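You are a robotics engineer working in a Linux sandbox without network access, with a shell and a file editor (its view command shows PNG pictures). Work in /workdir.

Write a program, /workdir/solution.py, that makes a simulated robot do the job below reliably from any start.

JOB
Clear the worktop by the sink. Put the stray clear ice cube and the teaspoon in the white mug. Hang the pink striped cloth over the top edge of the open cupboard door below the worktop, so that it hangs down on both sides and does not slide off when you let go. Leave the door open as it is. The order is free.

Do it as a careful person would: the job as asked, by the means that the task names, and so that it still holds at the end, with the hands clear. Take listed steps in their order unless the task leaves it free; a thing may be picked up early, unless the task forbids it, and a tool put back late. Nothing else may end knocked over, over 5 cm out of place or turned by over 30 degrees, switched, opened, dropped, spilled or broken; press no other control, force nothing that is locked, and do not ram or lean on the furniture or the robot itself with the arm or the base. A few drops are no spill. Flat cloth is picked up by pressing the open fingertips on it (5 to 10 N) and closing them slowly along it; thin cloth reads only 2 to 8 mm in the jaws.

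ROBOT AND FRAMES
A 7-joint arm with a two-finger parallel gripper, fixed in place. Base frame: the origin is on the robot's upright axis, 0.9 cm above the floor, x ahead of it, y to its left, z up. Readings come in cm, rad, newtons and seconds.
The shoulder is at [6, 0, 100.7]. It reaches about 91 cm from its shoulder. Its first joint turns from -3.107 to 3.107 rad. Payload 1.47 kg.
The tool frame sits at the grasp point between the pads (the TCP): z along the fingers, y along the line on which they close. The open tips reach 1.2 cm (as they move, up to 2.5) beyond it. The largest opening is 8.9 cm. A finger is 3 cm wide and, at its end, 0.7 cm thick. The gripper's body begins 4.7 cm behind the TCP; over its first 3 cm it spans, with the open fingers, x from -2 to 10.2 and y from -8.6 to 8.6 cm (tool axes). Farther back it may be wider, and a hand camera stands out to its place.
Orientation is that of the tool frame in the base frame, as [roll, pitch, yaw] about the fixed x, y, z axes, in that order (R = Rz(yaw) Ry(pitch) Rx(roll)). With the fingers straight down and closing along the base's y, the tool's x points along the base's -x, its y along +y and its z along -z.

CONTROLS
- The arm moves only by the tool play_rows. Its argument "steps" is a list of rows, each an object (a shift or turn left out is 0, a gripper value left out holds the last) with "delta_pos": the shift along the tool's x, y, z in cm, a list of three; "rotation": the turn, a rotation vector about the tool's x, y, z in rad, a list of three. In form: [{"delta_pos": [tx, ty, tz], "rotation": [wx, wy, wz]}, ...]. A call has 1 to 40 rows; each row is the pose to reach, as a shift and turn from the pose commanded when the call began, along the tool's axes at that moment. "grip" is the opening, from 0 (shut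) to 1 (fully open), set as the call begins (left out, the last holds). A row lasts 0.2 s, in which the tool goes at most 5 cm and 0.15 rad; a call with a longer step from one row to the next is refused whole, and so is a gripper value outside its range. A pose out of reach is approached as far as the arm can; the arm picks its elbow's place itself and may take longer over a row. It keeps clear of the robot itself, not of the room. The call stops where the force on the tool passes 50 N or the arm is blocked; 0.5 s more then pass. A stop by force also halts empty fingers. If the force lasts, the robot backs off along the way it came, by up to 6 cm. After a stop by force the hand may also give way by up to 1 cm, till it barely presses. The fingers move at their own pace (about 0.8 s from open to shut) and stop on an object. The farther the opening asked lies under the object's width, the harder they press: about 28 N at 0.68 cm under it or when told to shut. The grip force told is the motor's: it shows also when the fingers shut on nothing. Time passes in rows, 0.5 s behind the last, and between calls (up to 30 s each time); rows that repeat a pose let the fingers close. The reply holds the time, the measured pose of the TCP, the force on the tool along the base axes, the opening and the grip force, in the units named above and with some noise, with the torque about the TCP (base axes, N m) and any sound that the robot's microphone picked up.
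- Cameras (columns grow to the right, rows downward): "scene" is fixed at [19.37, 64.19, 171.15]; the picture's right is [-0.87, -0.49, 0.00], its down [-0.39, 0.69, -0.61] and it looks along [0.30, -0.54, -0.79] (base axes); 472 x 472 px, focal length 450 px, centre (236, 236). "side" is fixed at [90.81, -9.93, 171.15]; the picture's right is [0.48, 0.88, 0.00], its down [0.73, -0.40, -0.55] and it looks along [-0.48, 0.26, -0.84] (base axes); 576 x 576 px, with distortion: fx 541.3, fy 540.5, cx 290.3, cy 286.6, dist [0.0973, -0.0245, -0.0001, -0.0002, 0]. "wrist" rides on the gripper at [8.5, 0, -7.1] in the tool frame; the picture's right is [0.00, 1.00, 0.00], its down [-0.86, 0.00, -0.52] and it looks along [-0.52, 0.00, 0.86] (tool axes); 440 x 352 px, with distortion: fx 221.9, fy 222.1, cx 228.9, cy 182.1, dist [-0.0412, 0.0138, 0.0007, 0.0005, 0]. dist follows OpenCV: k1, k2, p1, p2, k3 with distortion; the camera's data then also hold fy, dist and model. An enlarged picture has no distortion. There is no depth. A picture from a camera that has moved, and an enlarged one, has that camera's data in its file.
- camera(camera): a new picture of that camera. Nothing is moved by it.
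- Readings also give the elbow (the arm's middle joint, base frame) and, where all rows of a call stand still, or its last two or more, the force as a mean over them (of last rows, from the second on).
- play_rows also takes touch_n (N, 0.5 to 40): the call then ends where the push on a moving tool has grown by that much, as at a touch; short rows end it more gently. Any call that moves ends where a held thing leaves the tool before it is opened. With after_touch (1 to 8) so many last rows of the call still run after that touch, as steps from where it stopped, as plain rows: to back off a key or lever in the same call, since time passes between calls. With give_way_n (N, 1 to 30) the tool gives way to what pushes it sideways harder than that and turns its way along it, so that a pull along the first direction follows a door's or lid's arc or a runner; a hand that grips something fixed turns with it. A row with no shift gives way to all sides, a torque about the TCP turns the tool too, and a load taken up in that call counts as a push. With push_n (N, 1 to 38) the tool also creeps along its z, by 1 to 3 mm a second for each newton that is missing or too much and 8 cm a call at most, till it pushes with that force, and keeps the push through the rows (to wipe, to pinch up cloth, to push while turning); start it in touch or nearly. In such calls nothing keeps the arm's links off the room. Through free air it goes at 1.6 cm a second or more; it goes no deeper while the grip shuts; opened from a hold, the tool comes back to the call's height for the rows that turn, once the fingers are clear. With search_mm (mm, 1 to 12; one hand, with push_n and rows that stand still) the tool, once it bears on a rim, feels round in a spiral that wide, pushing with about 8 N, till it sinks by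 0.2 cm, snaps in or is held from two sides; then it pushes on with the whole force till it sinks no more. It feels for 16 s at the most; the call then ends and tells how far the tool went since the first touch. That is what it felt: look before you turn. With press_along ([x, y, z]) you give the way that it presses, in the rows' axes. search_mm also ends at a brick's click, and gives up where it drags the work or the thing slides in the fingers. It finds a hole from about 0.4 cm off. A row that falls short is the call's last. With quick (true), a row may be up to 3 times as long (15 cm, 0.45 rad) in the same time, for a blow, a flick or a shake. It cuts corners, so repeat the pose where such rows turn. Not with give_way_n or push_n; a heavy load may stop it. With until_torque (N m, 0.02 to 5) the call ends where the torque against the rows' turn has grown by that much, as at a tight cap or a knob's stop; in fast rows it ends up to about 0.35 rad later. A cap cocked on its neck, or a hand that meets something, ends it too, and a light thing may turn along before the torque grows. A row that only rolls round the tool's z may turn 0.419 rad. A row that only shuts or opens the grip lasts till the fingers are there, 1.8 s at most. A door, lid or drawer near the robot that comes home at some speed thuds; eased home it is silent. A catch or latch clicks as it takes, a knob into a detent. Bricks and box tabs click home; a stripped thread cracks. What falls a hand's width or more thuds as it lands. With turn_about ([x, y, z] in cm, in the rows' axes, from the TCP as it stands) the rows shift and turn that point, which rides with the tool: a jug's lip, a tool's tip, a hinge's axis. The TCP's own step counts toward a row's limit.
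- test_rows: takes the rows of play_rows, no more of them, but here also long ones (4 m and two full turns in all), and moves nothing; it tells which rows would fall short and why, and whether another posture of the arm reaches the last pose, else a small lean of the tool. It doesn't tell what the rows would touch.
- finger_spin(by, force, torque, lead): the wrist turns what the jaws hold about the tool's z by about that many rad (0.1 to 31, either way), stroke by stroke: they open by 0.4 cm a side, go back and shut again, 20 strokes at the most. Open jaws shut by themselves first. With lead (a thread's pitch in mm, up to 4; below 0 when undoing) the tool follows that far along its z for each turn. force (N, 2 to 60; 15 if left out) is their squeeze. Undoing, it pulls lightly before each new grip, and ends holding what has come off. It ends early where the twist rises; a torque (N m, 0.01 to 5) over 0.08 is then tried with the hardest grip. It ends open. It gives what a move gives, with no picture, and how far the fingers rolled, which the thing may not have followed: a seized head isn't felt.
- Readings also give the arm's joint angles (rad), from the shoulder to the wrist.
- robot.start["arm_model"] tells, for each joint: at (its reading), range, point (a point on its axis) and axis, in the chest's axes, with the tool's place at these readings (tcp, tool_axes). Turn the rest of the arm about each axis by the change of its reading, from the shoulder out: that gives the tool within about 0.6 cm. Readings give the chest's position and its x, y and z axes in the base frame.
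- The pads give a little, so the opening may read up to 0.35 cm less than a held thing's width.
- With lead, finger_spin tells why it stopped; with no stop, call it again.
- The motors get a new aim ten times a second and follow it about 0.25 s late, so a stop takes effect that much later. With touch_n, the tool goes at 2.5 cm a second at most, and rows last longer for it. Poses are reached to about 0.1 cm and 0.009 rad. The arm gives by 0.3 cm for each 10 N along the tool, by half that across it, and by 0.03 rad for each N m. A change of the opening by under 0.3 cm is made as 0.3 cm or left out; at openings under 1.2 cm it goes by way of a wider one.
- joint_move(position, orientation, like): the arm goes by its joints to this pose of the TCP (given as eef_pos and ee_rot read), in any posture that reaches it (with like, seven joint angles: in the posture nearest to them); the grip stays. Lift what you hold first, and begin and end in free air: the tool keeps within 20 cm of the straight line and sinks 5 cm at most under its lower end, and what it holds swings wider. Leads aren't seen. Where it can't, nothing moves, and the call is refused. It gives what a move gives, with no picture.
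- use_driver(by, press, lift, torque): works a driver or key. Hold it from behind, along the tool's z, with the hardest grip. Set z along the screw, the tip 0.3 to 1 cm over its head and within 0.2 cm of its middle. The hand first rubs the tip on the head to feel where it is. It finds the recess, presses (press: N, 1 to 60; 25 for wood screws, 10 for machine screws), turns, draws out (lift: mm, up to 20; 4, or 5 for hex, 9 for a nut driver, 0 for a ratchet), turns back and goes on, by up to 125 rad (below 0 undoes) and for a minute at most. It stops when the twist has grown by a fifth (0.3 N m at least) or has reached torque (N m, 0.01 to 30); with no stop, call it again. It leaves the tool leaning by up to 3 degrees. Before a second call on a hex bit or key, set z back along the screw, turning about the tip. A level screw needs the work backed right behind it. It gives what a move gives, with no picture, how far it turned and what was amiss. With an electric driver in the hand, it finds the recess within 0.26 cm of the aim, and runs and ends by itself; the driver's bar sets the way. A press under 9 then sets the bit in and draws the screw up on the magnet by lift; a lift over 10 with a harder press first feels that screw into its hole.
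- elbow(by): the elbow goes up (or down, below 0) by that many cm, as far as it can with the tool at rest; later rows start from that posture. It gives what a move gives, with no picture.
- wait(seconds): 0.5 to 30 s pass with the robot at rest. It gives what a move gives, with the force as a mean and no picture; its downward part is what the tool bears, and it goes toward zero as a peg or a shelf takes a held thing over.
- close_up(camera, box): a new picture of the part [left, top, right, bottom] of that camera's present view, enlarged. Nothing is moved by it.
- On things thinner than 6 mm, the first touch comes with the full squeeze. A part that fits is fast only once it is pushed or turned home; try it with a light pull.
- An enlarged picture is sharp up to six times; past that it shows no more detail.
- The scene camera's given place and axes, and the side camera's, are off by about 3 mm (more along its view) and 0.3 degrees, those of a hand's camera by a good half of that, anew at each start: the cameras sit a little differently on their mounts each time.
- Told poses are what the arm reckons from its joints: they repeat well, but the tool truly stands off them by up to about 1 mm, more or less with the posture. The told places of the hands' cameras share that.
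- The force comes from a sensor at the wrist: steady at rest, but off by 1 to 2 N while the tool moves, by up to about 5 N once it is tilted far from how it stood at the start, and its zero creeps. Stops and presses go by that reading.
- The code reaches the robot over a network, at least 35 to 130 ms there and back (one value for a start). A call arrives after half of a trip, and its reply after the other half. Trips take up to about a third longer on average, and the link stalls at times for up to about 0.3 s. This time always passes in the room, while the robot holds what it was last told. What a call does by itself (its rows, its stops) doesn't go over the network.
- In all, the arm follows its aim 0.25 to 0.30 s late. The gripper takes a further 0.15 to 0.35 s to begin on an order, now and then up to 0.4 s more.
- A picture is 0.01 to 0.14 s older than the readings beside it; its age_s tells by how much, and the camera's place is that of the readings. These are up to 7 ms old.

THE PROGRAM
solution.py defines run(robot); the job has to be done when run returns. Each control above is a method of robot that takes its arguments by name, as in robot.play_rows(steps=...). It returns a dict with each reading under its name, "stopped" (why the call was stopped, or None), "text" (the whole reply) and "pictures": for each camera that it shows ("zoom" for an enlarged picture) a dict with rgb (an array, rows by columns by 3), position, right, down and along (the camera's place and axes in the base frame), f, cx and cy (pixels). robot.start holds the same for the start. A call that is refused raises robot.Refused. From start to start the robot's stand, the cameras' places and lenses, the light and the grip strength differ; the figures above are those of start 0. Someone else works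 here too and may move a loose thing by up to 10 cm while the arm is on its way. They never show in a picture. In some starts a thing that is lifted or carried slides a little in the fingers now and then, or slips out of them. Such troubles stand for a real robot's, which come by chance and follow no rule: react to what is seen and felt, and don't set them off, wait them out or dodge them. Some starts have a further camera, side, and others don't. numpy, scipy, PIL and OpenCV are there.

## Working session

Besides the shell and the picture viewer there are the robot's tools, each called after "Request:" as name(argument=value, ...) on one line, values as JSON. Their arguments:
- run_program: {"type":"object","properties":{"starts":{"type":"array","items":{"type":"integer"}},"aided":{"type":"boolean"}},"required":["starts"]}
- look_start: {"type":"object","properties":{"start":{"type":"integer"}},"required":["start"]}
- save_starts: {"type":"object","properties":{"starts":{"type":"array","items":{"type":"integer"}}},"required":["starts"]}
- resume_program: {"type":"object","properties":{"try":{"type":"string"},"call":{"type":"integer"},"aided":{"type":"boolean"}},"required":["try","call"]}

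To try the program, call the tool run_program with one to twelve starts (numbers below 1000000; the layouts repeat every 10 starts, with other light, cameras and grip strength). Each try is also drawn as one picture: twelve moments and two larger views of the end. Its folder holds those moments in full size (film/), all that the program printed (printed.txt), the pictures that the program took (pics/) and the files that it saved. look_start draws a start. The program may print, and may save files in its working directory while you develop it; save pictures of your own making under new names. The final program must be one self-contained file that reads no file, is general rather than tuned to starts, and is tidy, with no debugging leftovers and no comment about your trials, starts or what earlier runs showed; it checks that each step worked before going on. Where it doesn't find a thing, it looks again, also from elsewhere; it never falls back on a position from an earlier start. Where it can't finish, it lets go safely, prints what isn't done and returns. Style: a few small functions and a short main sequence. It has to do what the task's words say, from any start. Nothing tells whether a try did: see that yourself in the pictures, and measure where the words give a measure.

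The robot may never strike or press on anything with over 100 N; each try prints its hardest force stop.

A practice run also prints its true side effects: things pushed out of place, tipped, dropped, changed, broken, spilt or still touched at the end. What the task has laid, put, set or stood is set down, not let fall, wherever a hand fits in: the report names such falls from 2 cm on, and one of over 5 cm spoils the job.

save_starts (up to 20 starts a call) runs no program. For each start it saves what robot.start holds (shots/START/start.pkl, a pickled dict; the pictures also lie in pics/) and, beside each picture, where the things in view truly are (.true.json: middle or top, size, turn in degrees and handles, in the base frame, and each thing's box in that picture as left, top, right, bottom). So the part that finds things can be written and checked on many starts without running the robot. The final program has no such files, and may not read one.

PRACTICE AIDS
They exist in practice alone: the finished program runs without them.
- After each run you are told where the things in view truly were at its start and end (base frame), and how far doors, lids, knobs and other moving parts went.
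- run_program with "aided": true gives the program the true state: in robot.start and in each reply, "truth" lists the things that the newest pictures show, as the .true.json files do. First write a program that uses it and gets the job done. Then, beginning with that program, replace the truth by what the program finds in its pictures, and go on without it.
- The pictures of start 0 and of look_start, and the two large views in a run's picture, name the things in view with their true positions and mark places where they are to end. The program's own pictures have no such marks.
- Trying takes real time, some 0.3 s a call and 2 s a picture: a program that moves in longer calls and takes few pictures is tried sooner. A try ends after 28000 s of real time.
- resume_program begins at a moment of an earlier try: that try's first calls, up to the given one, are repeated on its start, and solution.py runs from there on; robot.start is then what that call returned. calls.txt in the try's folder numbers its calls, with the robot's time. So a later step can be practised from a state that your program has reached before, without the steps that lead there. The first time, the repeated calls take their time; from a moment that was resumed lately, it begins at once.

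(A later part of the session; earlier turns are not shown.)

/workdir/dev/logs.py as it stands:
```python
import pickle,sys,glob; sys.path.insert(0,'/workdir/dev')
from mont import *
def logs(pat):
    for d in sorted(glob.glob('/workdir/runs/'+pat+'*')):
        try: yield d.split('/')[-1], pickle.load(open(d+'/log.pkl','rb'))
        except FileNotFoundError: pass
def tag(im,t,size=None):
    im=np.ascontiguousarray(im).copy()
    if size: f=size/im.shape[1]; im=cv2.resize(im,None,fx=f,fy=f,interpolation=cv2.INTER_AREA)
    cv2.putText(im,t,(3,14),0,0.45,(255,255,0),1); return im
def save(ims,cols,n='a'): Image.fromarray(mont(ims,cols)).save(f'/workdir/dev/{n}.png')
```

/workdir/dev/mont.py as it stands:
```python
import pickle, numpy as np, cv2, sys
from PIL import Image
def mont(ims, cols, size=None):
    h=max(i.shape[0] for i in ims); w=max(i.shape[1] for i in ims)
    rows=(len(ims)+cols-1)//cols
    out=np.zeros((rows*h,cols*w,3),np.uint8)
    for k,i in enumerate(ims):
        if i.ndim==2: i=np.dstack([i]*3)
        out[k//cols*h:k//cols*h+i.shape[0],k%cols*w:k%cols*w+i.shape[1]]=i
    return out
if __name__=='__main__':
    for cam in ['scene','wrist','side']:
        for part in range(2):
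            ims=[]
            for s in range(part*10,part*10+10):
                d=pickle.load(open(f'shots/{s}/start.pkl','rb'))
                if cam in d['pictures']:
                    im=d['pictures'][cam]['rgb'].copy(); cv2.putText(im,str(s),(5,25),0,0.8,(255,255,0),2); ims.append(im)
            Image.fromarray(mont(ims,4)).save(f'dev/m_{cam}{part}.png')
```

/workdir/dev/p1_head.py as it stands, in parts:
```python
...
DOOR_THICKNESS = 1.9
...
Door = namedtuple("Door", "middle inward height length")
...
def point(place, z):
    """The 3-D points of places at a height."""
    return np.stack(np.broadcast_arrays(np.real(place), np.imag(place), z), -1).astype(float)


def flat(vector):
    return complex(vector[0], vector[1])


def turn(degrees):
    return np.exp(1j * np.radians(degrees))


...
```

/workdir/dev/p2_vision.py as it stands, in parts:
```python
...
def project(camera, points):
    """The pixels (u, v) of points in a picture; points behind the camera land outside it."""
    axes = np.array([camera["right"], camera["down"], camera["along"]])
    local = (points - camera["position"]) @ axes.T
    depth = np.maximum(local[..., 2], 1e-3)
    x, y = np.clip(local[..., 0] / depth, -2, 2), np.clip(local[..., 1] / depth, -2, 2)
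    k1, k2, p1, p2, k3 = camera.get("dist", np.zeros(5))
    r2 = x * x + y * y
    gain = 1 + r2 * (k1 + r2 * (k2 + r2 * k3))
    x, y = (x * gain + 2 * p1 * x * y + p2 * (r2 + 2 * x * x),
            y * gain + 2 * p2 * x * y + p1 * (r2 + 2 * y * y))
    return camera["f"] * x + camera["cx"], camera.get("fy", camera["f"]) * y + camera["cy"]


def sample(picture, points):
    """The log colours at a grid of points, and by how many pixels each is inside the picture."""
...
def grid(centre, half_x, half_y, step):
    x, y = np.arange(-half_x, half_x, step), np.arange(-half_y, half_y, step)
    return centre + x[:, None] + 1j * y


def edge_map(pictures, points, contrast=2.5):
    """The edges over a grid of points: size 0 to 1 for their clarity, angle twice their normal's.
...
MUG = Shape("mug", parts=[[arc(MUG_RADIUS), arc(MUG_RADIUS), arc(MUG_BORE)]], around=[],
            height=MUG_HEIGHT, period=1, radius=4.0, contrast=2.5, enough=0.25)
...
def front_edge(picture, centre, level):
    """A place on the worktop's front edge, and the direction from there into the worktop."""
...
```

```bash
cd /workdir; cat >> dev/p2_vision.py <<'E'
def pink(picture, points, white):
    """Where a grid of points shows the cloth's pink; `white` is the worktop's log colour."""
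    colours, inside = sample(picture, points)
    red, green, blue = np.moveaxis(cv2.blur(colours, (3, 3)) - white, 2, 0)
    return (red - green > 0.25) & (blue - green > 0.02) & (inside > 0)


def largest_patch(mask):
    labels, count = ndimage.label(mask)
    return labels == 1 + np.bincount(labels.ravel())[1:].argmax() if count else mask


def cloth_mask(picture, places, top):
    """Where the cloth lies on the worktop, its white stripes included."""
    size = int(3 / abs(places[1, 0] - places[0, 0]))
    mask = pink(picture, point(places, top.level), top.white) & (top.depth(places) > -1)
    return largest_patch(cv2.morphologyEx(np.uint8(mask), cv2.MORPH_CLOSE, np.ones((size, size))) > 0)


def bare_worktop(picture, places, top):
    """Where small things can lie: on or beside the worktop's plain surface, off the cloth."""
    step = abs(places[1, 0] - places[0, 0])
    points = point(places, top.level)
    plain = (np.abs(edge_map([picture], points, 5)) < 0.5) & (sample(picture, points)[1] > 2)
    plain = largest_patch(ndimage.binary_erosion(plain & (top.depth(places) > 0), iterations=2))
    return ((ndimage.distance_transform_edt(~plain) * step < 2.5) & (top.depth(places) > 0)
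            & ~pink(picture, points, top.white))


def door_in(pictures, top):
    """The top edge of the open door: a level band that all pictures place alike."""
    offsets, drops = np.arange(-10, 70, 0.2), np.arange(8, 32, 0.25)
    best = 0, None
    for inward in top.inward * turn(np.arange(-40, 40.1, 1)):
        # Across the door a change of height only scales each picture about its camera's foot.
        strip = top.edge + inward * (np.arange(-28, -3, 0.4)[:, None] + 1j * offsets)
        scores = 0
        for picture in pictures:
            level = top.level - drops.mean()
            colours, inside = sample(picture, point(strip, level))
            slope = np.clip(np.gradient(colours.mean(2), axis=1), -0.05, 0.05) * (inside > 2)
            profile = np.tanh(np.abs(slope.mean(0)) / 0.02)
            foot, height = ((flat(picture["position"]) - top.edge) / inward).imag, picture["position"][2]
            scale = ((height - level) / (height - top.level + drops))[:, None]
            for side in (-0.5, 0.5):
                scores += np.interp(foot + (offsets + side * DOOR_THICKNESS - foot) * scale,
                                    offsets, profile) / (2 * len(pictures))
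        if scores.max() > best[0]:
            drop, offset = np.unravel_index(scores.argmax(), scores.shape)
            best = scores.max(), (top.edge + 1j * inward * offsets[offset], inward, top.level - drops[drop])
    score, (root, inward, height) = best
    root -= inward * top.depth(root) / (inward / top.inward).real
    lengths = np.arange(0, 55, 0.25)
    band = point(root - inward * (lengths[:, None] + 1j * np.arange(-2, 2.01, 0.2)), height)
    shown = 0
    for picture in pictures:
        slope = np.gradient(sample(picture, band)[0].mean(2), axis=1)
        usual = slope[(lengths > 5) & (lengths < 25)].mean(0)
        shown = shown + slope @ usual / (usual @ usual) / len(pictures)
    length = lengths[np.argmax(np.cumsum(np.clip(shown, 0, 1) - 0.35))]
    return Door(root - inward * length / 2, inward, height, length), score


E
cat > dev/t.py <<'E'
import sys,time; sys.path.insert(0,'dev')
from logs import *
exec(open('dev/p1_head.py').read()+open('dev/p2_vision.py').read())
def true(T,shape):
    t=T[shape.name]; c=flat(t['centre'])
    return (c-1.9*turn(t['yaw']) if shape is MUG else c), t['yaw']
class Top:
    def depth(s,p): return ((p-s.edge)/s.inward).real
ims=[]
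for n,L in logs('005'):
    if n[-1] in '17': continue
    T=L[0]['truth']; top=Top(); top.level=z0=T['mug']['foot_top_z'][0]; top.edge,top.inward=front_edge(L[0]['pic'],50+12j,z0)
    top.white=np.median(sample(L[0]['pic'],point(top.edge+top.inward*grid(6,4,12,0.5),z0))[0],(0,1))
    P=[e['pic'] for e in L if e['who'].startswith('door')]
    t=time.time(); d,sc=door_in(P,top)
    root=d.middle+d.inward*d.length/2; hinge=root+d.inward*3.5/(d.inward/top.inward).real
    print(n,'%.2f drop %.1f angle %.1f len %.1f'%(sc,z0-d.height,90+np.angle(d.inward/top.inward,deg=True),d.length),np.round((hinge-true(T,MUG)[0])/top.inward,1),'%.1fs'%(time.time()-t))
    for p in P:
        im=p['rgb'].copy()
        for s in (-.5,.5):
            u,v=project(p,point(d.middle+d.inward*(np.linspace(-.5,.5,12)*d.length+1j*s*DOOR_THICKNESS),d.height)); im[v.astype(int).clip(0,351),u.astype(int).clip(0,439)]=(255,255,0)
        ims.append(im[40:260,60:380])
    places=grid(68+10j,27,45,0.25)
    im=np.exp(sample(L[0]['pic'],point(places,z0))[0])-20; im[...,1]+=60*bare_worktop(L[0]['pic'],places,top); im[...,2]+=100*cloth_mask(L[0]['pic'],places,top)
    ims.append(im.clip(0,255).astype(np.uint8)[::-1,::-1])
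save(ims,4)
E
python3 dev/t.py
```

```text
005_start2 0.88 drop 17.8 angle 84.0 len 30.5 (-10.9+0.3j) 0.5s
005_start3 0.87 drop 17.8 angle 82.0 len 36.5 (-11+0.9j) 0.6s
005_start5 0.90 drop 17.8 angle 87.0 len 32.0 (-10.3+0.3j) 0.4s
005_start6 0.84 drop 17.0 angle 92.0 len 37.0 (-11.1-0.3j) 0.4s
005_start8 0.85 drop 17.5 angle 87.0 len 30.5 (-10.5+0.1j) 0.4s
005_start9 0.91 drop 17.5 angle 80.0 len 37.0 (-10.8+0.6j) 0.4s
```

View /workdir/dev/a.png

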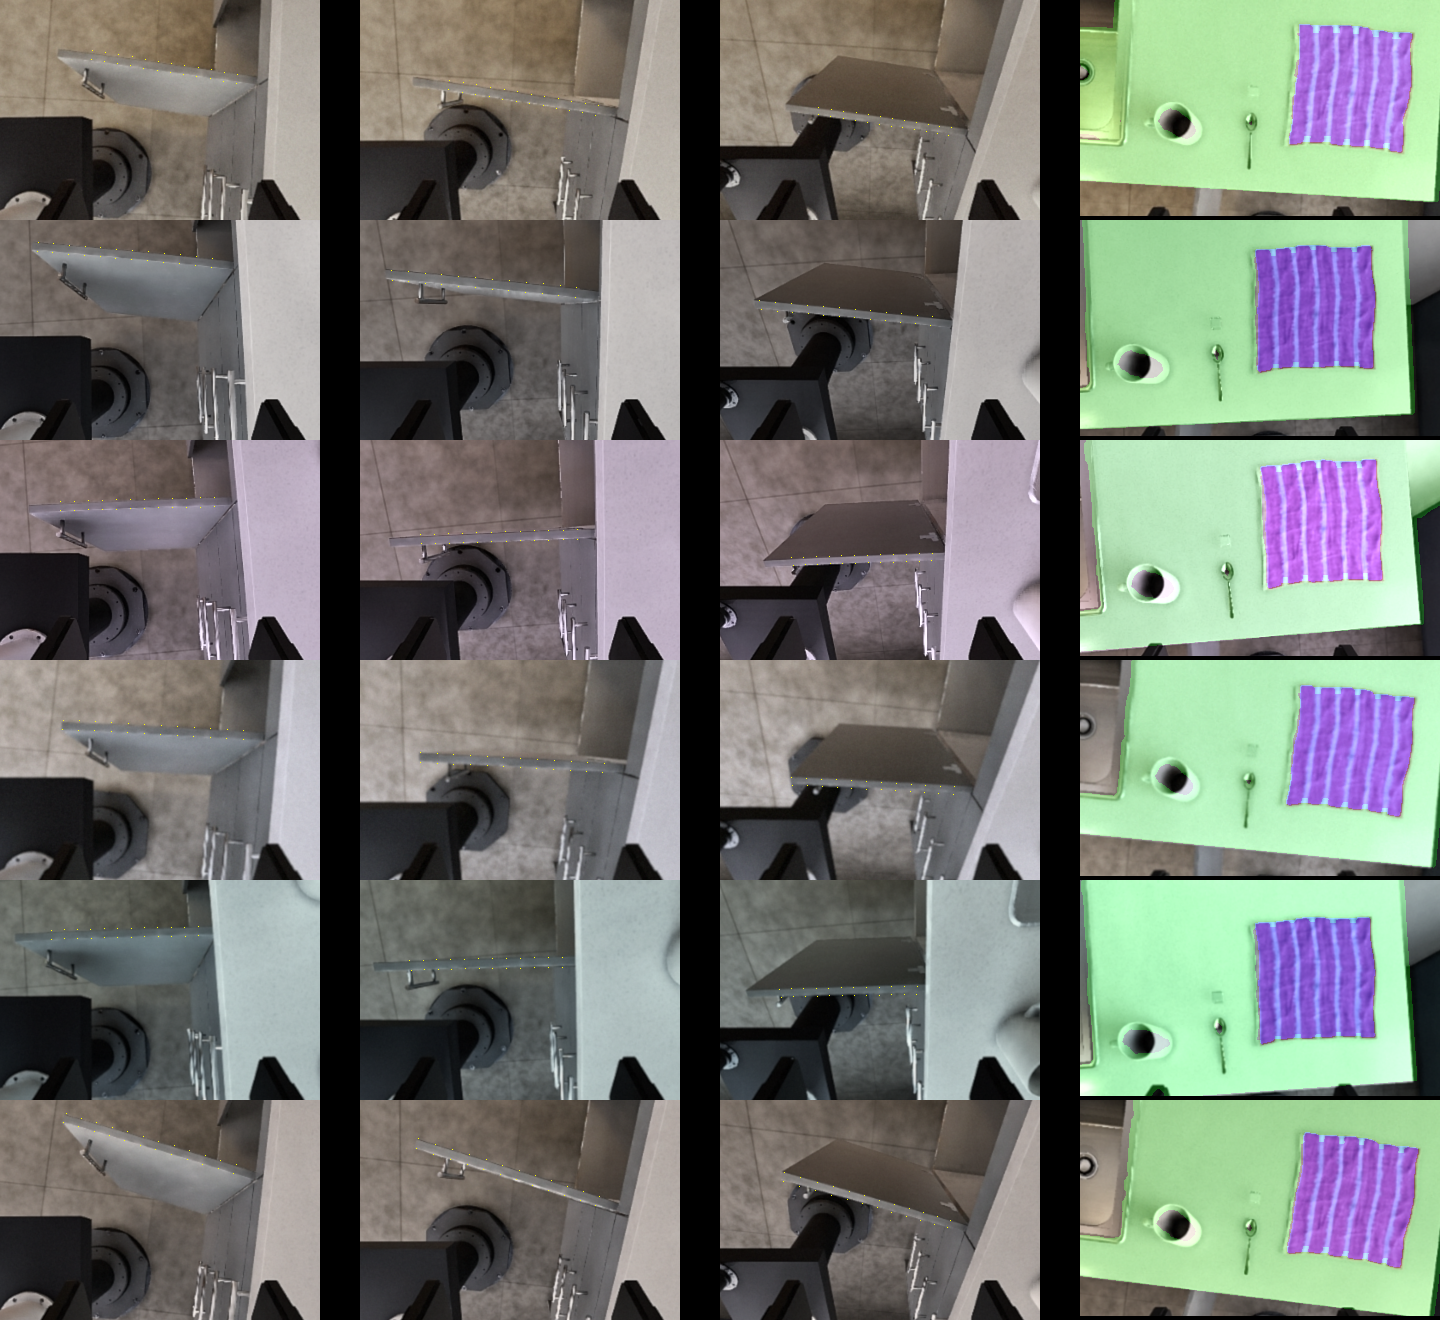

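```bash
cd /workdir; ls dev runs; cat dev/p1_head.py dev/p2_vision.py
```

```text
dev:
a.png
a0.png
a10.png
a4.png
aided.py
base.py
geo.py
logs.py
m_scene0.png
m_scene1.png
m_side0.png
m_side1.png
m_wrist0.png
m_wrist1.png
mont.py
p1_head.py
p2_vision.py
rec.py
show.py
t.py

runs:
002_start0
003_start0
004_start0
004_start10
004_start4
005_start1
005_start2
005_start3
005_start5
005_start6
005_start7
005_start8
005_start9
006_start7
"""Clear the worktop: ice cube and teaspoon into the mug, cloth over the open cupboard door.

Lengths are in cm, in the robot's base frame. A place on a level plane is a complex number
x + iy, and a direction on it is a complex number of size one.
"""
from collections import namedtuple

import cv2
import numpy as np
from scipy import ndimage
from scipy.spatial.transform import Rotation

# The robot.
SHOULDER = np.array([6.0, 0.0, 100.7])
REACH = 63.0                    # shoulder to wrist, short of the fully stretched arm
OPEN = 8.9                      # largest opening of the jaws
HALF_PAD = 1.5                  # half the width of a finger
UP = np.array([0.0, 0.0, 1.0])
LOOK_DOWN = np.radians(31.1)    # tilt of the tool at which its camera looks straight down

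# The things.
CUBE_SIZE = 2.6
MUG_RADIUS, MUG_BORE, MUG_HEIGHT, MUG_FLOOR = 3.92, 3.52, 9.4, 0.7
SPOON_TIP, BOWL_HEIGHT = 6.85, 1.05     # tip from the spoon's middle; bowl's rim over the top
DOOR_THICKNESS = 1.9

Found = namedtuple("Found", "place heading score")
Door = namedtuple("Door", "middle inward height length")


class Setback(Exception):
    """A step did not work out; it may be begun again."""


def point(place, z):
    """The 3-D points of places at a height."""
    return np.stack(np.broadcast_arrays(np.real(place), np.imag(place), z), -1).astype(float)


def flat(vector):
    return complex(vector[0], vector[1])


def turn(degrees):
    return np.exp(1j * np.radians(degrees))


def unit(direction):
    return direction / (np.abs(direction) + 1e-9)


def outward(place):
    """The direction from the shoulder to a place."""
    return unit(place - flat(SHOULDER))


# ---------------------------------------------------------------- pictures

def project(camera, points):
    """The pixels (u, v) of points in a picture; points behind the camera land outside it."""
    axes = np.array([camera["right"], camera["down"], camera["along"]])
    local = (points - camera["position"]) @ axes.T
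    depth = np.maximum(local[..., 2], 1e-3)
    x, y = np.clip(local[..., 0] / depth, -2, 2), np.clip(local[..., 1] / depth, -2, 2)
    k1, k2, p1, p2, k3 = camera.get("dist", np.zeros(5))
    r2 = x * x + y * y
    gain = 1 + r2 * (k1 + r2 * (k2 + r2 * k3))
    x, y = (x * gain + 2 * p1 * x * y + p2 * (r2 + 2 * x * x),
            y * gain + 2 * p2 * x * y + p1 * (r2 + 2 * y * y))
    return camera["f"] * x + camera["cx"], camera.get("fy", camera["f"]) * y + camera["cy"]


def sample(picture, points):
    """The log colours at a grid of points, and by how many pixels each is inside the picture."""
    u, v = project(picture, points)
    rows, columns = picture["rgb"].shape[:2]
    colours = cv2.remap(np.log(picture["rgb"].astype(np.float32) + 20), np.float32(u - 0.5),
                        np.float32(v - 0.5), cv2.INTER_LINEAR, borderMode=cv2.BORDER_REPLICATE)
    return colours, np.minimum(np.minimum(u, columns - u), np.minimum(v, rows - v))


def grid(centre, half_x, half_y, step):
    x, y = np.arange(-half_x, half_x, step), np.arange(-half_y, half_y, step)
    return centre + x[:, None] + 1j * y


def edge_map(pictures, points, contrast=2.5):
    """The edges over a grid of points: size 0 to 1 for their clarity, angle twice their normal's.

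    Doubling the angle makes dark-to-light and light-to-dark edges alike, as they have to be
    for glass-clear and mirroring things. An edge `contrast` times the grain has size one half.
    """
    edges, best = np.zeros(points.shape[:2], np.complex64), np.full(points.shape[:2], 2.0)
    for picture in pictures:
        colours, inside = sample(picture, points)
        if not (inside > best).any():
            continue
        along_x, along_y = np.gradient(cv2.GaussianBlur(colours.mean(2), (0, 0), 0.9))
        slope = along_x + 1j * along_y
        grain = contrast * np.median(np.abs(slope[inside > 2])) + 1e-6
        edges = np.where(inside > best, slope ** 2 / (np.abs(slope) ** 2 + grain ** 2), edges)
        best = np.maximum(best, inside)
    return edges


def along_strokes(field, step, strokes, directed=True):
    """The mean of a field along strokes, for every shift of them.

    With `directed`, edges that run with a stroke count for it and those across it against it.
    """
    places = np.concatenate(strokes) / step
    tangents = np.concatenate([unit(np.gradient(stroke)) for stroke in strokes])
    half = int(np.abs(places).max()) + 2
    kernel = np.zeros((2 * half + 1, 2 * half + 1), np.complex64)
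    cells = np.rint(places.real).astype(int) + half, np.rint(places.imag).astype(int) + half
    np.add.at(kernel, cells, (-tangents ** 2 if directed else 1) / len(places))
    return sum(cv2.filter2D(np.float32(part(field)), -1, np.float32(part(kernel)),
                            borderType=cv2.BORDER_CONSTANT)
               for part in ((np.real, np.imag) if directed else (np.real,)))


def arc(radius, start=0, end=360):
    return radius * turn(np.linspace(start, end, 120))


def line(start, end):
    return np.linspace(start, end, 60)


def bowl_outline():
    """The rim of the spoon's bowl, from the spoon's middle, with the bowl towards +x."""
    ring = arc(1.0, -160, 160)
    return SPOON_TIP - 2.22 + 2.22 * ring.real + 1.38j * ring.imag * (1 - 0.12 * ring.real)


# A shape's outline lies at `height` and looks the same after `period` degrees. All its `parts`
# have to show, and the strokes `around` it should be free of edges. From the score `enough` on
# it counts as seen.
Shape = namedtuple("Shape", "name parts around height period radius contrast enough")
CUBE = Shape("ice cube",
             parts=[[side * line(1.25 - 1j, 1.25 + 1j) for side in (way, -way)] for way in (1, 1j)],
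             around=[arc(2.4), arc(2.8)],
             height=2.3, period=90, radius=2.8, contrast=2.5, enough=0.2)
SPOON = Shape("teaspoon",
              parts=[[bowl_outline()],
                     [line(-6.3 + 0.47j, 1.5 + 0.22j), line(-6.3 - 0.47j, 1.5 - 0.22j)]],
              around=[line(-7 + 1.4j, 1 + 1.2j), line(-7 - 1.4j, 1 - 1.2j),
                      SPOON_TIP - 2.2 + arc(3.0, -130, 130)],
              height=0.8, period=360, radius=7.7, contrast=8.0, enough=0.3)
MUG = Shape("mug", parts=[[arc(MUG_RADIUS), arc(MUG_RADIUS), arc(MUG_BORE)]], around=[],
            height=MUG_HEIGHT, period=1, radius=4.0, contrast=2.5, enough=0.25)


def match(shape, pictures, places, level, angles):
    """The shape's best score at each place of a grid, and the heading that gives it."""
    step = abs(places[1, 0] - places[0, 0])
    edges = edge_map(pictures, point(places, level + shape.height), shape.contrast)
    clutter, edges = np.abs(edges) ** 2, ndimage.gaussian_filter(edges, 0.7)
    scores, headings = np.zeros(places.shape), np.ones(places.shape, complex)
    for heading in turn(angles):
        parts = [along_strokes(edges, step, [heading * stroke for stroke in part])
                 for part in shape.parts]
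        score = np.prod(np.maximum(parts, 0), 0) ** (1 / len(parts))
        if shape.around:
            around = along_strokes(clutter, step, [heading * s for s in shape.around], False)
            score = score / (1 + (around / 0.2) ** 2)
        headings[score > scores] = heading
        scores = np.maximum(scores, score)
    return scores, headings


def best_matches(scores, headings, places, count=1, apart=3.0):
    found = []
    for _ in range(count):
        cell = np.unravel_index(scores.argmax(), scores.shape)
        found.append(Found(places[cell], headings[cell], scores[cell]))
        scores = np.where(np.abs(places - places[cell]) < apart, 0, scores)
    return found


def fit(shape, picture, near, within, level):
    """The best match of a shape, standing at `level`, within a distance of a place."""
    angles = np.arange(0, shape.period, 4)
    for step in (0.1, 0.05):
        half = within + shape.radius + 1
        places = grid(near, half, half, step)
        scores, headings = match(shape, [picture], places, level, angles)
        found, = best_matches(scores * (np.abs(places - near) <= within), headings, places)
        near, within = found.place, 0.5
        angles = np.angle(found.heading, deg=True) + np.arange(-4, 5)
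    return found


def worktop_height(pictures, centre):
    """The height at which two pictures from different places agree best."""
    places, heights, agreement = grid(centre, 20, 35, 0.25), np.arange(75, 105, 0.2), []
    for z in heights:
        first, second = (edge_map([picture], point(places, z)) for picture in pictures)
        agreement.append(np.vdot(first, second).real)
    return heights[np.argmax(ndimage.gaussian_filter1d(agreement, 1))]


def front_edge(picture, centre, level):
    """A place on the worktop's front edge, and the direction from there into the worktop."""
    best = -np.inf, None, None
    strip = grid(0, 20, 25, 0.25)
    for inward in turn(np.arange(-25, 25.1, 0.5)):
        colours, inside = sample(picture, point(centre + inward * strip, level))
        rise = np.clip(colours[3:].mean(2) - colours[:-3].mean(2), -0.3, 0.3) * (inside[:-3] > 2)
        rise = rise.mean(1)
        if rise.max() > best[0]:
            best = rise.max(), centre + inward * (strip[rise.argmax(), 0].real + 0.375), inward
    return best[1:]


def pink(picture, points, white):
    """Where a grid of points shows the cloth's pink; `white` is the worktop's log colour."""
    colours, inside = sample(picture, points)
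    red, green, blue = np.moveaxis(cv2.blur(colours, (3, 3)) - white, 2, 0)
    return (red - green > 0.25) & (blue - green > 0.02) & (inside > 0)


def largest_patch(mask):
    labels, count = ndimage.label(mask)
    return labels == 1 + np.bincount(labels.ravel())[1:].argmax() if count else mask


def cloth_mask(picture, places, top):
    """Where the cloth lies on the worktop, its white stripes included."""
    size = int(3 / abs(places[1, 0] - places[0, 0]))
    mask = pink(picture, point(places, top.level), top.white) & (top.depth(places) > -1)
    return largest_patch(cv2.morphologyEx(np.uint8(mask), cv2.MORPH_CLOSE, np.ones((size, size))) > 0)


def bare_worktop(picture, places, top):
    """Where small things can lie: on or beside the worktop's plain surface, off the cloth."""
    step = abs(places[1, 0] - places[0, 0])
    points = point(places, top.level)
    plain = (np.abs(edge_map([picture], points, 5)) < 0.5) & (sample(picture, points)[1] > 2)
    plain = largest_patch(ndimage.binary_erosion(plain & (top.depth(places) > 0), iterations=2))
    return ((ndimage.distance_transform_edt(~plain) * step < 2.5) & (top.depth(places) > 0)
            & ~pink(picture, points, top.white))


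def door_in(pictures, top):
    """The top edge of the open door: a level band that all pictures place alike."""
    offsets, drops = np.arange(-10, 70, 0.2), np.arange(8, 32, 0.25)
    best = 0, None
    for inward in top.inward * turn(np.arange(-40, 40.1, 1)):
        # Across the door a change of height only scales each picture about its camera's foot.
        strip = top.edge + inward * (np.arange(-28, -3, 0.4)[:, None] + 1j * offsets)
        scores = 0
        for picture in pictures:
            level = top.level - drops.mean()
            colours, inside = sample(picture, point(strip, level))
            slope = np.clip(np.gradient(colours.mean(2), axis=1), -0.05, 0.05) * (inside > 2)
            profile = np.tanh(np.abs(slope.mean(0)) / 0.02)
            foot, height = ((flat(picture["position"]) - top.edge) / inward).imag, picture["position"][2]
            scale = ((height - level) / (height - top.level + drops))[:, None]
            for side in (-0.5, 0.5):
                scores += np.interp(foot + (offsets + side * DOOR_THICKNESS - foot) * scale,
                                    offsets, profile) / (2 * len(pictures))
        if scores.max() > best[0]:
            drop, offset = np.unravel_index(scores.argmax(), scores.shape)
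            best = scores.max(), (top.edge + 1j * inward * offsets[offset], inward, top.level - drops[drop])
    score, (root, inward, height) = best
    root -= inward * top.depth(root) / (inward / top.inward).real
    lengths = np.arange(0, 55, 0.25)
    band = point(root - inward * (lengths[:, None] + 1j * np.arange(-2, 2.01, 0.2)), height)
    shown = 0
    for picture in pictures:
        slope = np.gradient(sample(picture, band)[0].mean(2), axis=1)
        usual = slope[(lengths > 5) & (lengths < 25)].mean(0)
        shown = shown + slope @ usual / (usual @ usual) / len(pictures)
    length = lengths[np.argmax(np.cumsum(np.clip(shown, 0, 1) - 0.35))]
    return Door(root - inward * length / 2, inward, height, length), score
```

```bash
cd /workdir; cat dev/aided.py dev/rec.py dev/logs.py
```

```text
SHOULDER=np.array([6,0,100.7]); NADIR=np.radians(31.1); UP=np.array([0,0,1.])
def tip(w):
    y=3.5465-(8.9-w)/2
    return 1.2+np.sqrt(5.5**2-y*y)-4.2039
def aim(yaw=0.,tilt=0.):
    return Rot.from_euler('ZY',[yaw,-tilt]).as_matrix()@np.diag([1.,-1,-1])
def stretch(p,R):
    q=np.asarray(p)-24.7*R[:,2]-SHOULDER; a=q@R[:,2]
    return np.hypot(a,np.sqrt(q@q-a*a)-7.6)
def az(p): return np.arctan2(p[1],p[0]-6)
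class Arm:
    def __init__(s,robot): s.robot=robot; s.take(robot.start)
    def take(s,r):
        s.last=r; s.p=np.array(r['eef_pos'],float); s.R=Rot.from_euler('xyz',r['ee_rot']).as_matrix(); s.w=r['width']; return r
    def move(s,p,R=None,step=3.,turn=.12,**kw):
        R=s.R if R is None else R
        while True:
            d=s.R.T@(np.array(p)-s.p); w=Rot.from_matrix(s.R.T@R).as_rotvec()
            n=int(max(1,np.ceil(np.linalg.norm(d)/step),np.ceil(np.linalg.norm(w)/turn)))
            rows=[dict(delta_pos=(d*k/n).tolist(),rotation=(w*k/n).tolist()) for k in range(1,min(n,40)+1)]
            r=s.take(s.robot.play_rows(steps=rows,**kw))
            if n<=40 or r['stopped']: return r
    def grip(s,w): return s.take(s.robot.play_rows(steps=[{}],grip=w/8.9))
    def view(s,c,yaw=0,tilt=NADIR,**kw):
        R=aim(yaw,tilt); s.move(np.array(c)-R@[8.5,0,-7.1],R,**kw)
    def shot(s,n,P=None,h=None,box=None):
        s.robot.label=n
        if P is not None:
            c=dict(position=s.p+s.R@[8.5,0,-7.1],right=s.R[:,1],down=s.R@[-.856,0,-.517],along=s.R@[-.517,0,.856],f=222,cx=225,cy=180)
            u,v=project(c,P); u=np.clip(u,h*1.25,440-h*1.25); v=np.clip(v,h,352-h); box=[int(u-h*1.25),int(v-h),int(u+h*1.25),int(v+h)]
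        s.robot.camera(camera='wrist') if box is None else s.robot.close_up(camera='wrist',box=box)
def run(robot):
    a=Arm(robot); T=robot.truth
    R=aim(0,NADIR)
    a.take(robot.joint_move(position=(np.array([52,12,142])-R@[8.5,0,-7.1]).tolist(),orientation=Rot.from_matrix(R).as_euler('xyz').tolist(),like=[0.2,-0.2,0,1.4,0,1.3,0.2]))
    a.shot('over')
    for v in (0,110):
        for u in (0,141,282): a.shot('tile',box=[u,v,u+158,v+126])
    z0=T['ice cube']['foot_top_z'][0]
    def mug():
        m=np.array(T['mug']['centre']); my=np.radians(T['mug']['yaw']); m[:2]-=1.9*np.array([np.cos(my),np.sin(my)]); m[2]=z0+9.5; return m
    for k in range(3):
        c=np.array(T['ice cube']['centre'])
        a.view([c[0]-2,c[1],z0+28],grip=1); a.shot('cube',c,65)
        c=np.array(T['ice cube']['centre']); y=(np.radians(T['ice cube']['yaw'])-az(c)+np.pi/4)%(np.pi/2)-np.pi/4+az(c)
        for t in np.radians([12,18,24,30]):
            R=aim(y,t)
            if stretch(c+[0,0,13],R)<63.5: break
        a.move(c-R@[0,0,tip(2.6)+6],R,grip=0.6); a.shot('precube',c,60)
        a.move(c-R@[0,0,tip(2.6)+0.5],R,step=0.5,touch_n=3)
        a.move(c-R@[0,0,tip(2.6)],R)
        a.grip(1.7)
        if a.w<2: a.move(a.p+[0,0,12],grip=1); continue
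        a.move(a.p+[-2,0,13]); a.shot('heldcube',a.p+R@[0,0,2.4],50)
        for j in range(2):
            m=mug()
            for t in np.radians([12,18,24,30]):
                R=aim(az(m),t)
                if stretch(m+[0,0,6],R)<63: break
            a.move(m-R@[0,0,6.5],R); a.shot('mugcube',m,90)
            if np.linalg.norm(m-mug())<0.5: break
        if a.w<2: continue
        a.move(m-R@[0,0,-2.2],R,step=0.3,touch_n=2)
        if a.last['stopped']: a.move(a.p-R@[0,0,0.3])
        a.grip(a.w+0.6); a.move(m-R@[0,0,6.5],R)
        a.view(m+[-2,0,20],az(m),grip=1); a.shot('inmug',m,65)
        if np.linalg.norm(np.array(T['ice cube']['centre'])[:2]-m[:2])<3: break
    for k in range(3):
        s=np.array(T['teaspoon']['centre'])
        a.view([s[0]-5,s[1],z0+28],grip=1); a.shot('spoon',s,90)
        s=np.array(T['teaspoon']['centre']); sy=np.radians(T['teaspoon']['yaw']); d=np.array([np.cos(sy),np.sin(sy),0])
        t=np.radians(50); R=aim(sy,t); g=s-4.5*d; g[2]=z0; corner=np.array([-1.5,0,tip(2.5)])
        a.move(g+[0,0,5]-R@corner,R,grip=0.3); a.shot('prespoon',s,100)
        a.move(g+[0,0,1.5]-R@corner,R)
        a.move(g+[0,0,-1]-R@corner,R,step=0.15,touch_n=3)
        a.move(a.p+[0,0,0.1],R); a.grip(0)
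        bowl=corner+11.5*np.array([np.cos(t),0,np.sin(t)])+1.0*np.array([np.sin(t),0,-np.cos(t)])
        a.move(a.p+[2,0,8],step=2); a.shot('heldspoon',a.p+a.R@bowl,75)
        if a.w<0.3: continue
        a.move(a.p+[2,0,12])
        for j in range(2):
            m=mug(); R2=aim(az(m)-np.radians(145),np.radians(-28))
            if j==0:
                a.move(np.array([g[0]+8,g[1],z0+12])-R2@bowl,R2); a.shot('heldspoon2',a.p+a.R@bowl,75)
            a.move(m+[0,0,2]-R2@bowl,R2); a.shot('mugspoon',m,75)
            if np.linalg.norm(m-mug())<0.5: break
        if a.w<0.3: continue
        c=np.array(T['ice cube']['centre'])-m; f=np.array([R2[0,0],R2[1,0],0]); f/=np.linalg.norm(f); l=np.cross(UP,f)
        off=max([i*f+j*l for i,j in [(2.2,0),(1.5,1),(1.5,-1),(0,1.5),(0,-1.5),(-1,0),(-.8,1),(-.8,-1)]],key=lambda o:np.linalg.norm((o-c)[:2]))
        a.move(m+off+[0,0,-5]-R2@bowl,R2,step=0.6,touch_n=2)
        a.move(m+off+[0,0,-9.5]-R2@bowl,R2,step=0.15,touch_n=1.5)
        print('bowl tip',np.round(a.p+a.R@bowl-[m[0],m[1],z0],2),np.round(off,1),np.round(c,1))
        a.shot('touch')
        a.grip(2.5); a.shot('rel'); a.move(a.p-a.R@[0,0,4]); a.move(a.p+[0,0,6])
        a.view(m+[-2,0,25],az(m),grip=1); a.shot('inmug2',m,65)
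        break
    for i,(c,yaw,tilt) in enumerate([((34,16),np.pi/2,NADIR),((34,34),np.pi/2,0.3),((34,54),np.pi/2,0)]):
        a.view([*c,z0+28],yaw,tilt); a.shot('door%d'%i)
    a.view([52,-8,z0+45]); a.shot('cloth')
    C=np.array(T['bar cloth']['own_corners']); e=(C[0]+C[1])/2; d=C[3]-C[0]; d[2]=0; d/=np.linalg.norm(d); yaw=np.arctan2(d[1],d[0])
    g=e+4.5*d; R=aim(yaw+np.pi/2)
    a.move([g[0],g[1],z0+12],R,grip=0.6); a.shot('precloth')
    a.move([g[0],g[1],z0+3.3],R)
    a.move([g[0],g[1],z0+1],R,step=0.15,touch_n=4)
    for gr in (0.6,0.45,0.3,0.15,0): a.take(robot.play_rows(steps=[{}]*4,grip=gr,push_n=7))
    a.move(a.p+[0,0,5],step=1); a.shot('lift')
    a.move([g[0]-4,g[1],z0+22],step=2); a.shot('lift2')
    a.move([g[0]-4,g[1],z0+30],step=2); a.shot('lift3')
    a.move([g[0]-4,g[1]-5,z0+15],step=2); a.shot('lift4')
    a.move([g[0]-4,g[1]+5,z0+25],step=2); a.shot('lift5')

# ---- dev recorder ----
import pickle as _pk, sys as _sys, io as _io
class _Rec:
    def __init__(s,r): s._r=r; s.start=r.start; s.Refused=r.Refused; s.log=[]; s.truth={t['name']:t for t in r.start.get('truth',[])}; s.f=open('trace.txt','w'); s.label=None
    def __getattr__(s,n):
        def call(**kw):
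            r=getattr(s._r,n)(**kw)
            who='<'.join(f.f_code.co_name for f in _frames())
            now={t['name']:t for t in r.get('truth',[])}; s.truth.update(now)
            if r.get('pictures'):
                s.log.append(dict(who=s.label or who,pic=list(r['pictures'].values())[0],truth=dict(s.truth),now=list(now),p=getattr(s,'_p',None),rot=getattr(s,'_rot',None),width=getattr(s,'_w',None)))
                s.f.write(f"pic {len(s.log)-1} {s.label or who} "+str([(k[:3],t['centre'],t.get('yaw'),t.get('tilt')) for k,t in now.items() if 'sink' not in k])+"\n")
            elif 'eef_pos' in r:
                s._p,s._rot,s._w=r['eef_pos'],r['ee_rot'],r['width']
                s.f.write(f"{r['clock']} {who} { {k:v for k,v in kw.items() if k not in ('steps','position','orientation','like')} } p={r['eef_pos']} r={r['ee_rot']} w={r['width']} F={r['wrist_force']} j={r['joint angles']} {(r['stopped'] or '')[:110]} {[ (k,v) for k,v in r.items() if 'sound' in k or 'hear' in k]}\n")
            s.f.flush()
            return r
        return call
def _frames():
    f=_sys._getframe(2); out=[]
    while f and f.f_code.co_name not in('run','<module>') and len(out)<5: out.append(f); f=f.f_back
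    return out
_run=run
def run(robot):
    rec=_Rec(robot)
    try: _run(rec)
    finally: _pk.dump(rec.log,open('log.pkl','wb'))
import pickle,sys,glob; sys.path.insert(0,'/workdir/dev')
from mont import *
def logs(pat):
    for d in sorted(glob.glob('/workdir/runs/'+pat+'*')):
        try: yield d.split('/')[-1], pickle.load(open(d+'/log.pkl','rb'))
        except FileNotFoundError: pass
def tag(im,t,size=None):
    im=np.ascontiguousarray(im).copy()
    if size: f=size/im.shape[1]; im=cv2.resize(im,None,fx=f,fy=f,interpolation=cv2.INTER_AREA)
    cv2.putText(im,t,(3,14),0,0.45,(255,255,0),1); return im
def save(ims,cols,n='a'): Image.fromarray(mont(ims,cols)).save(f'/workdir/dev/{n}.png')
```

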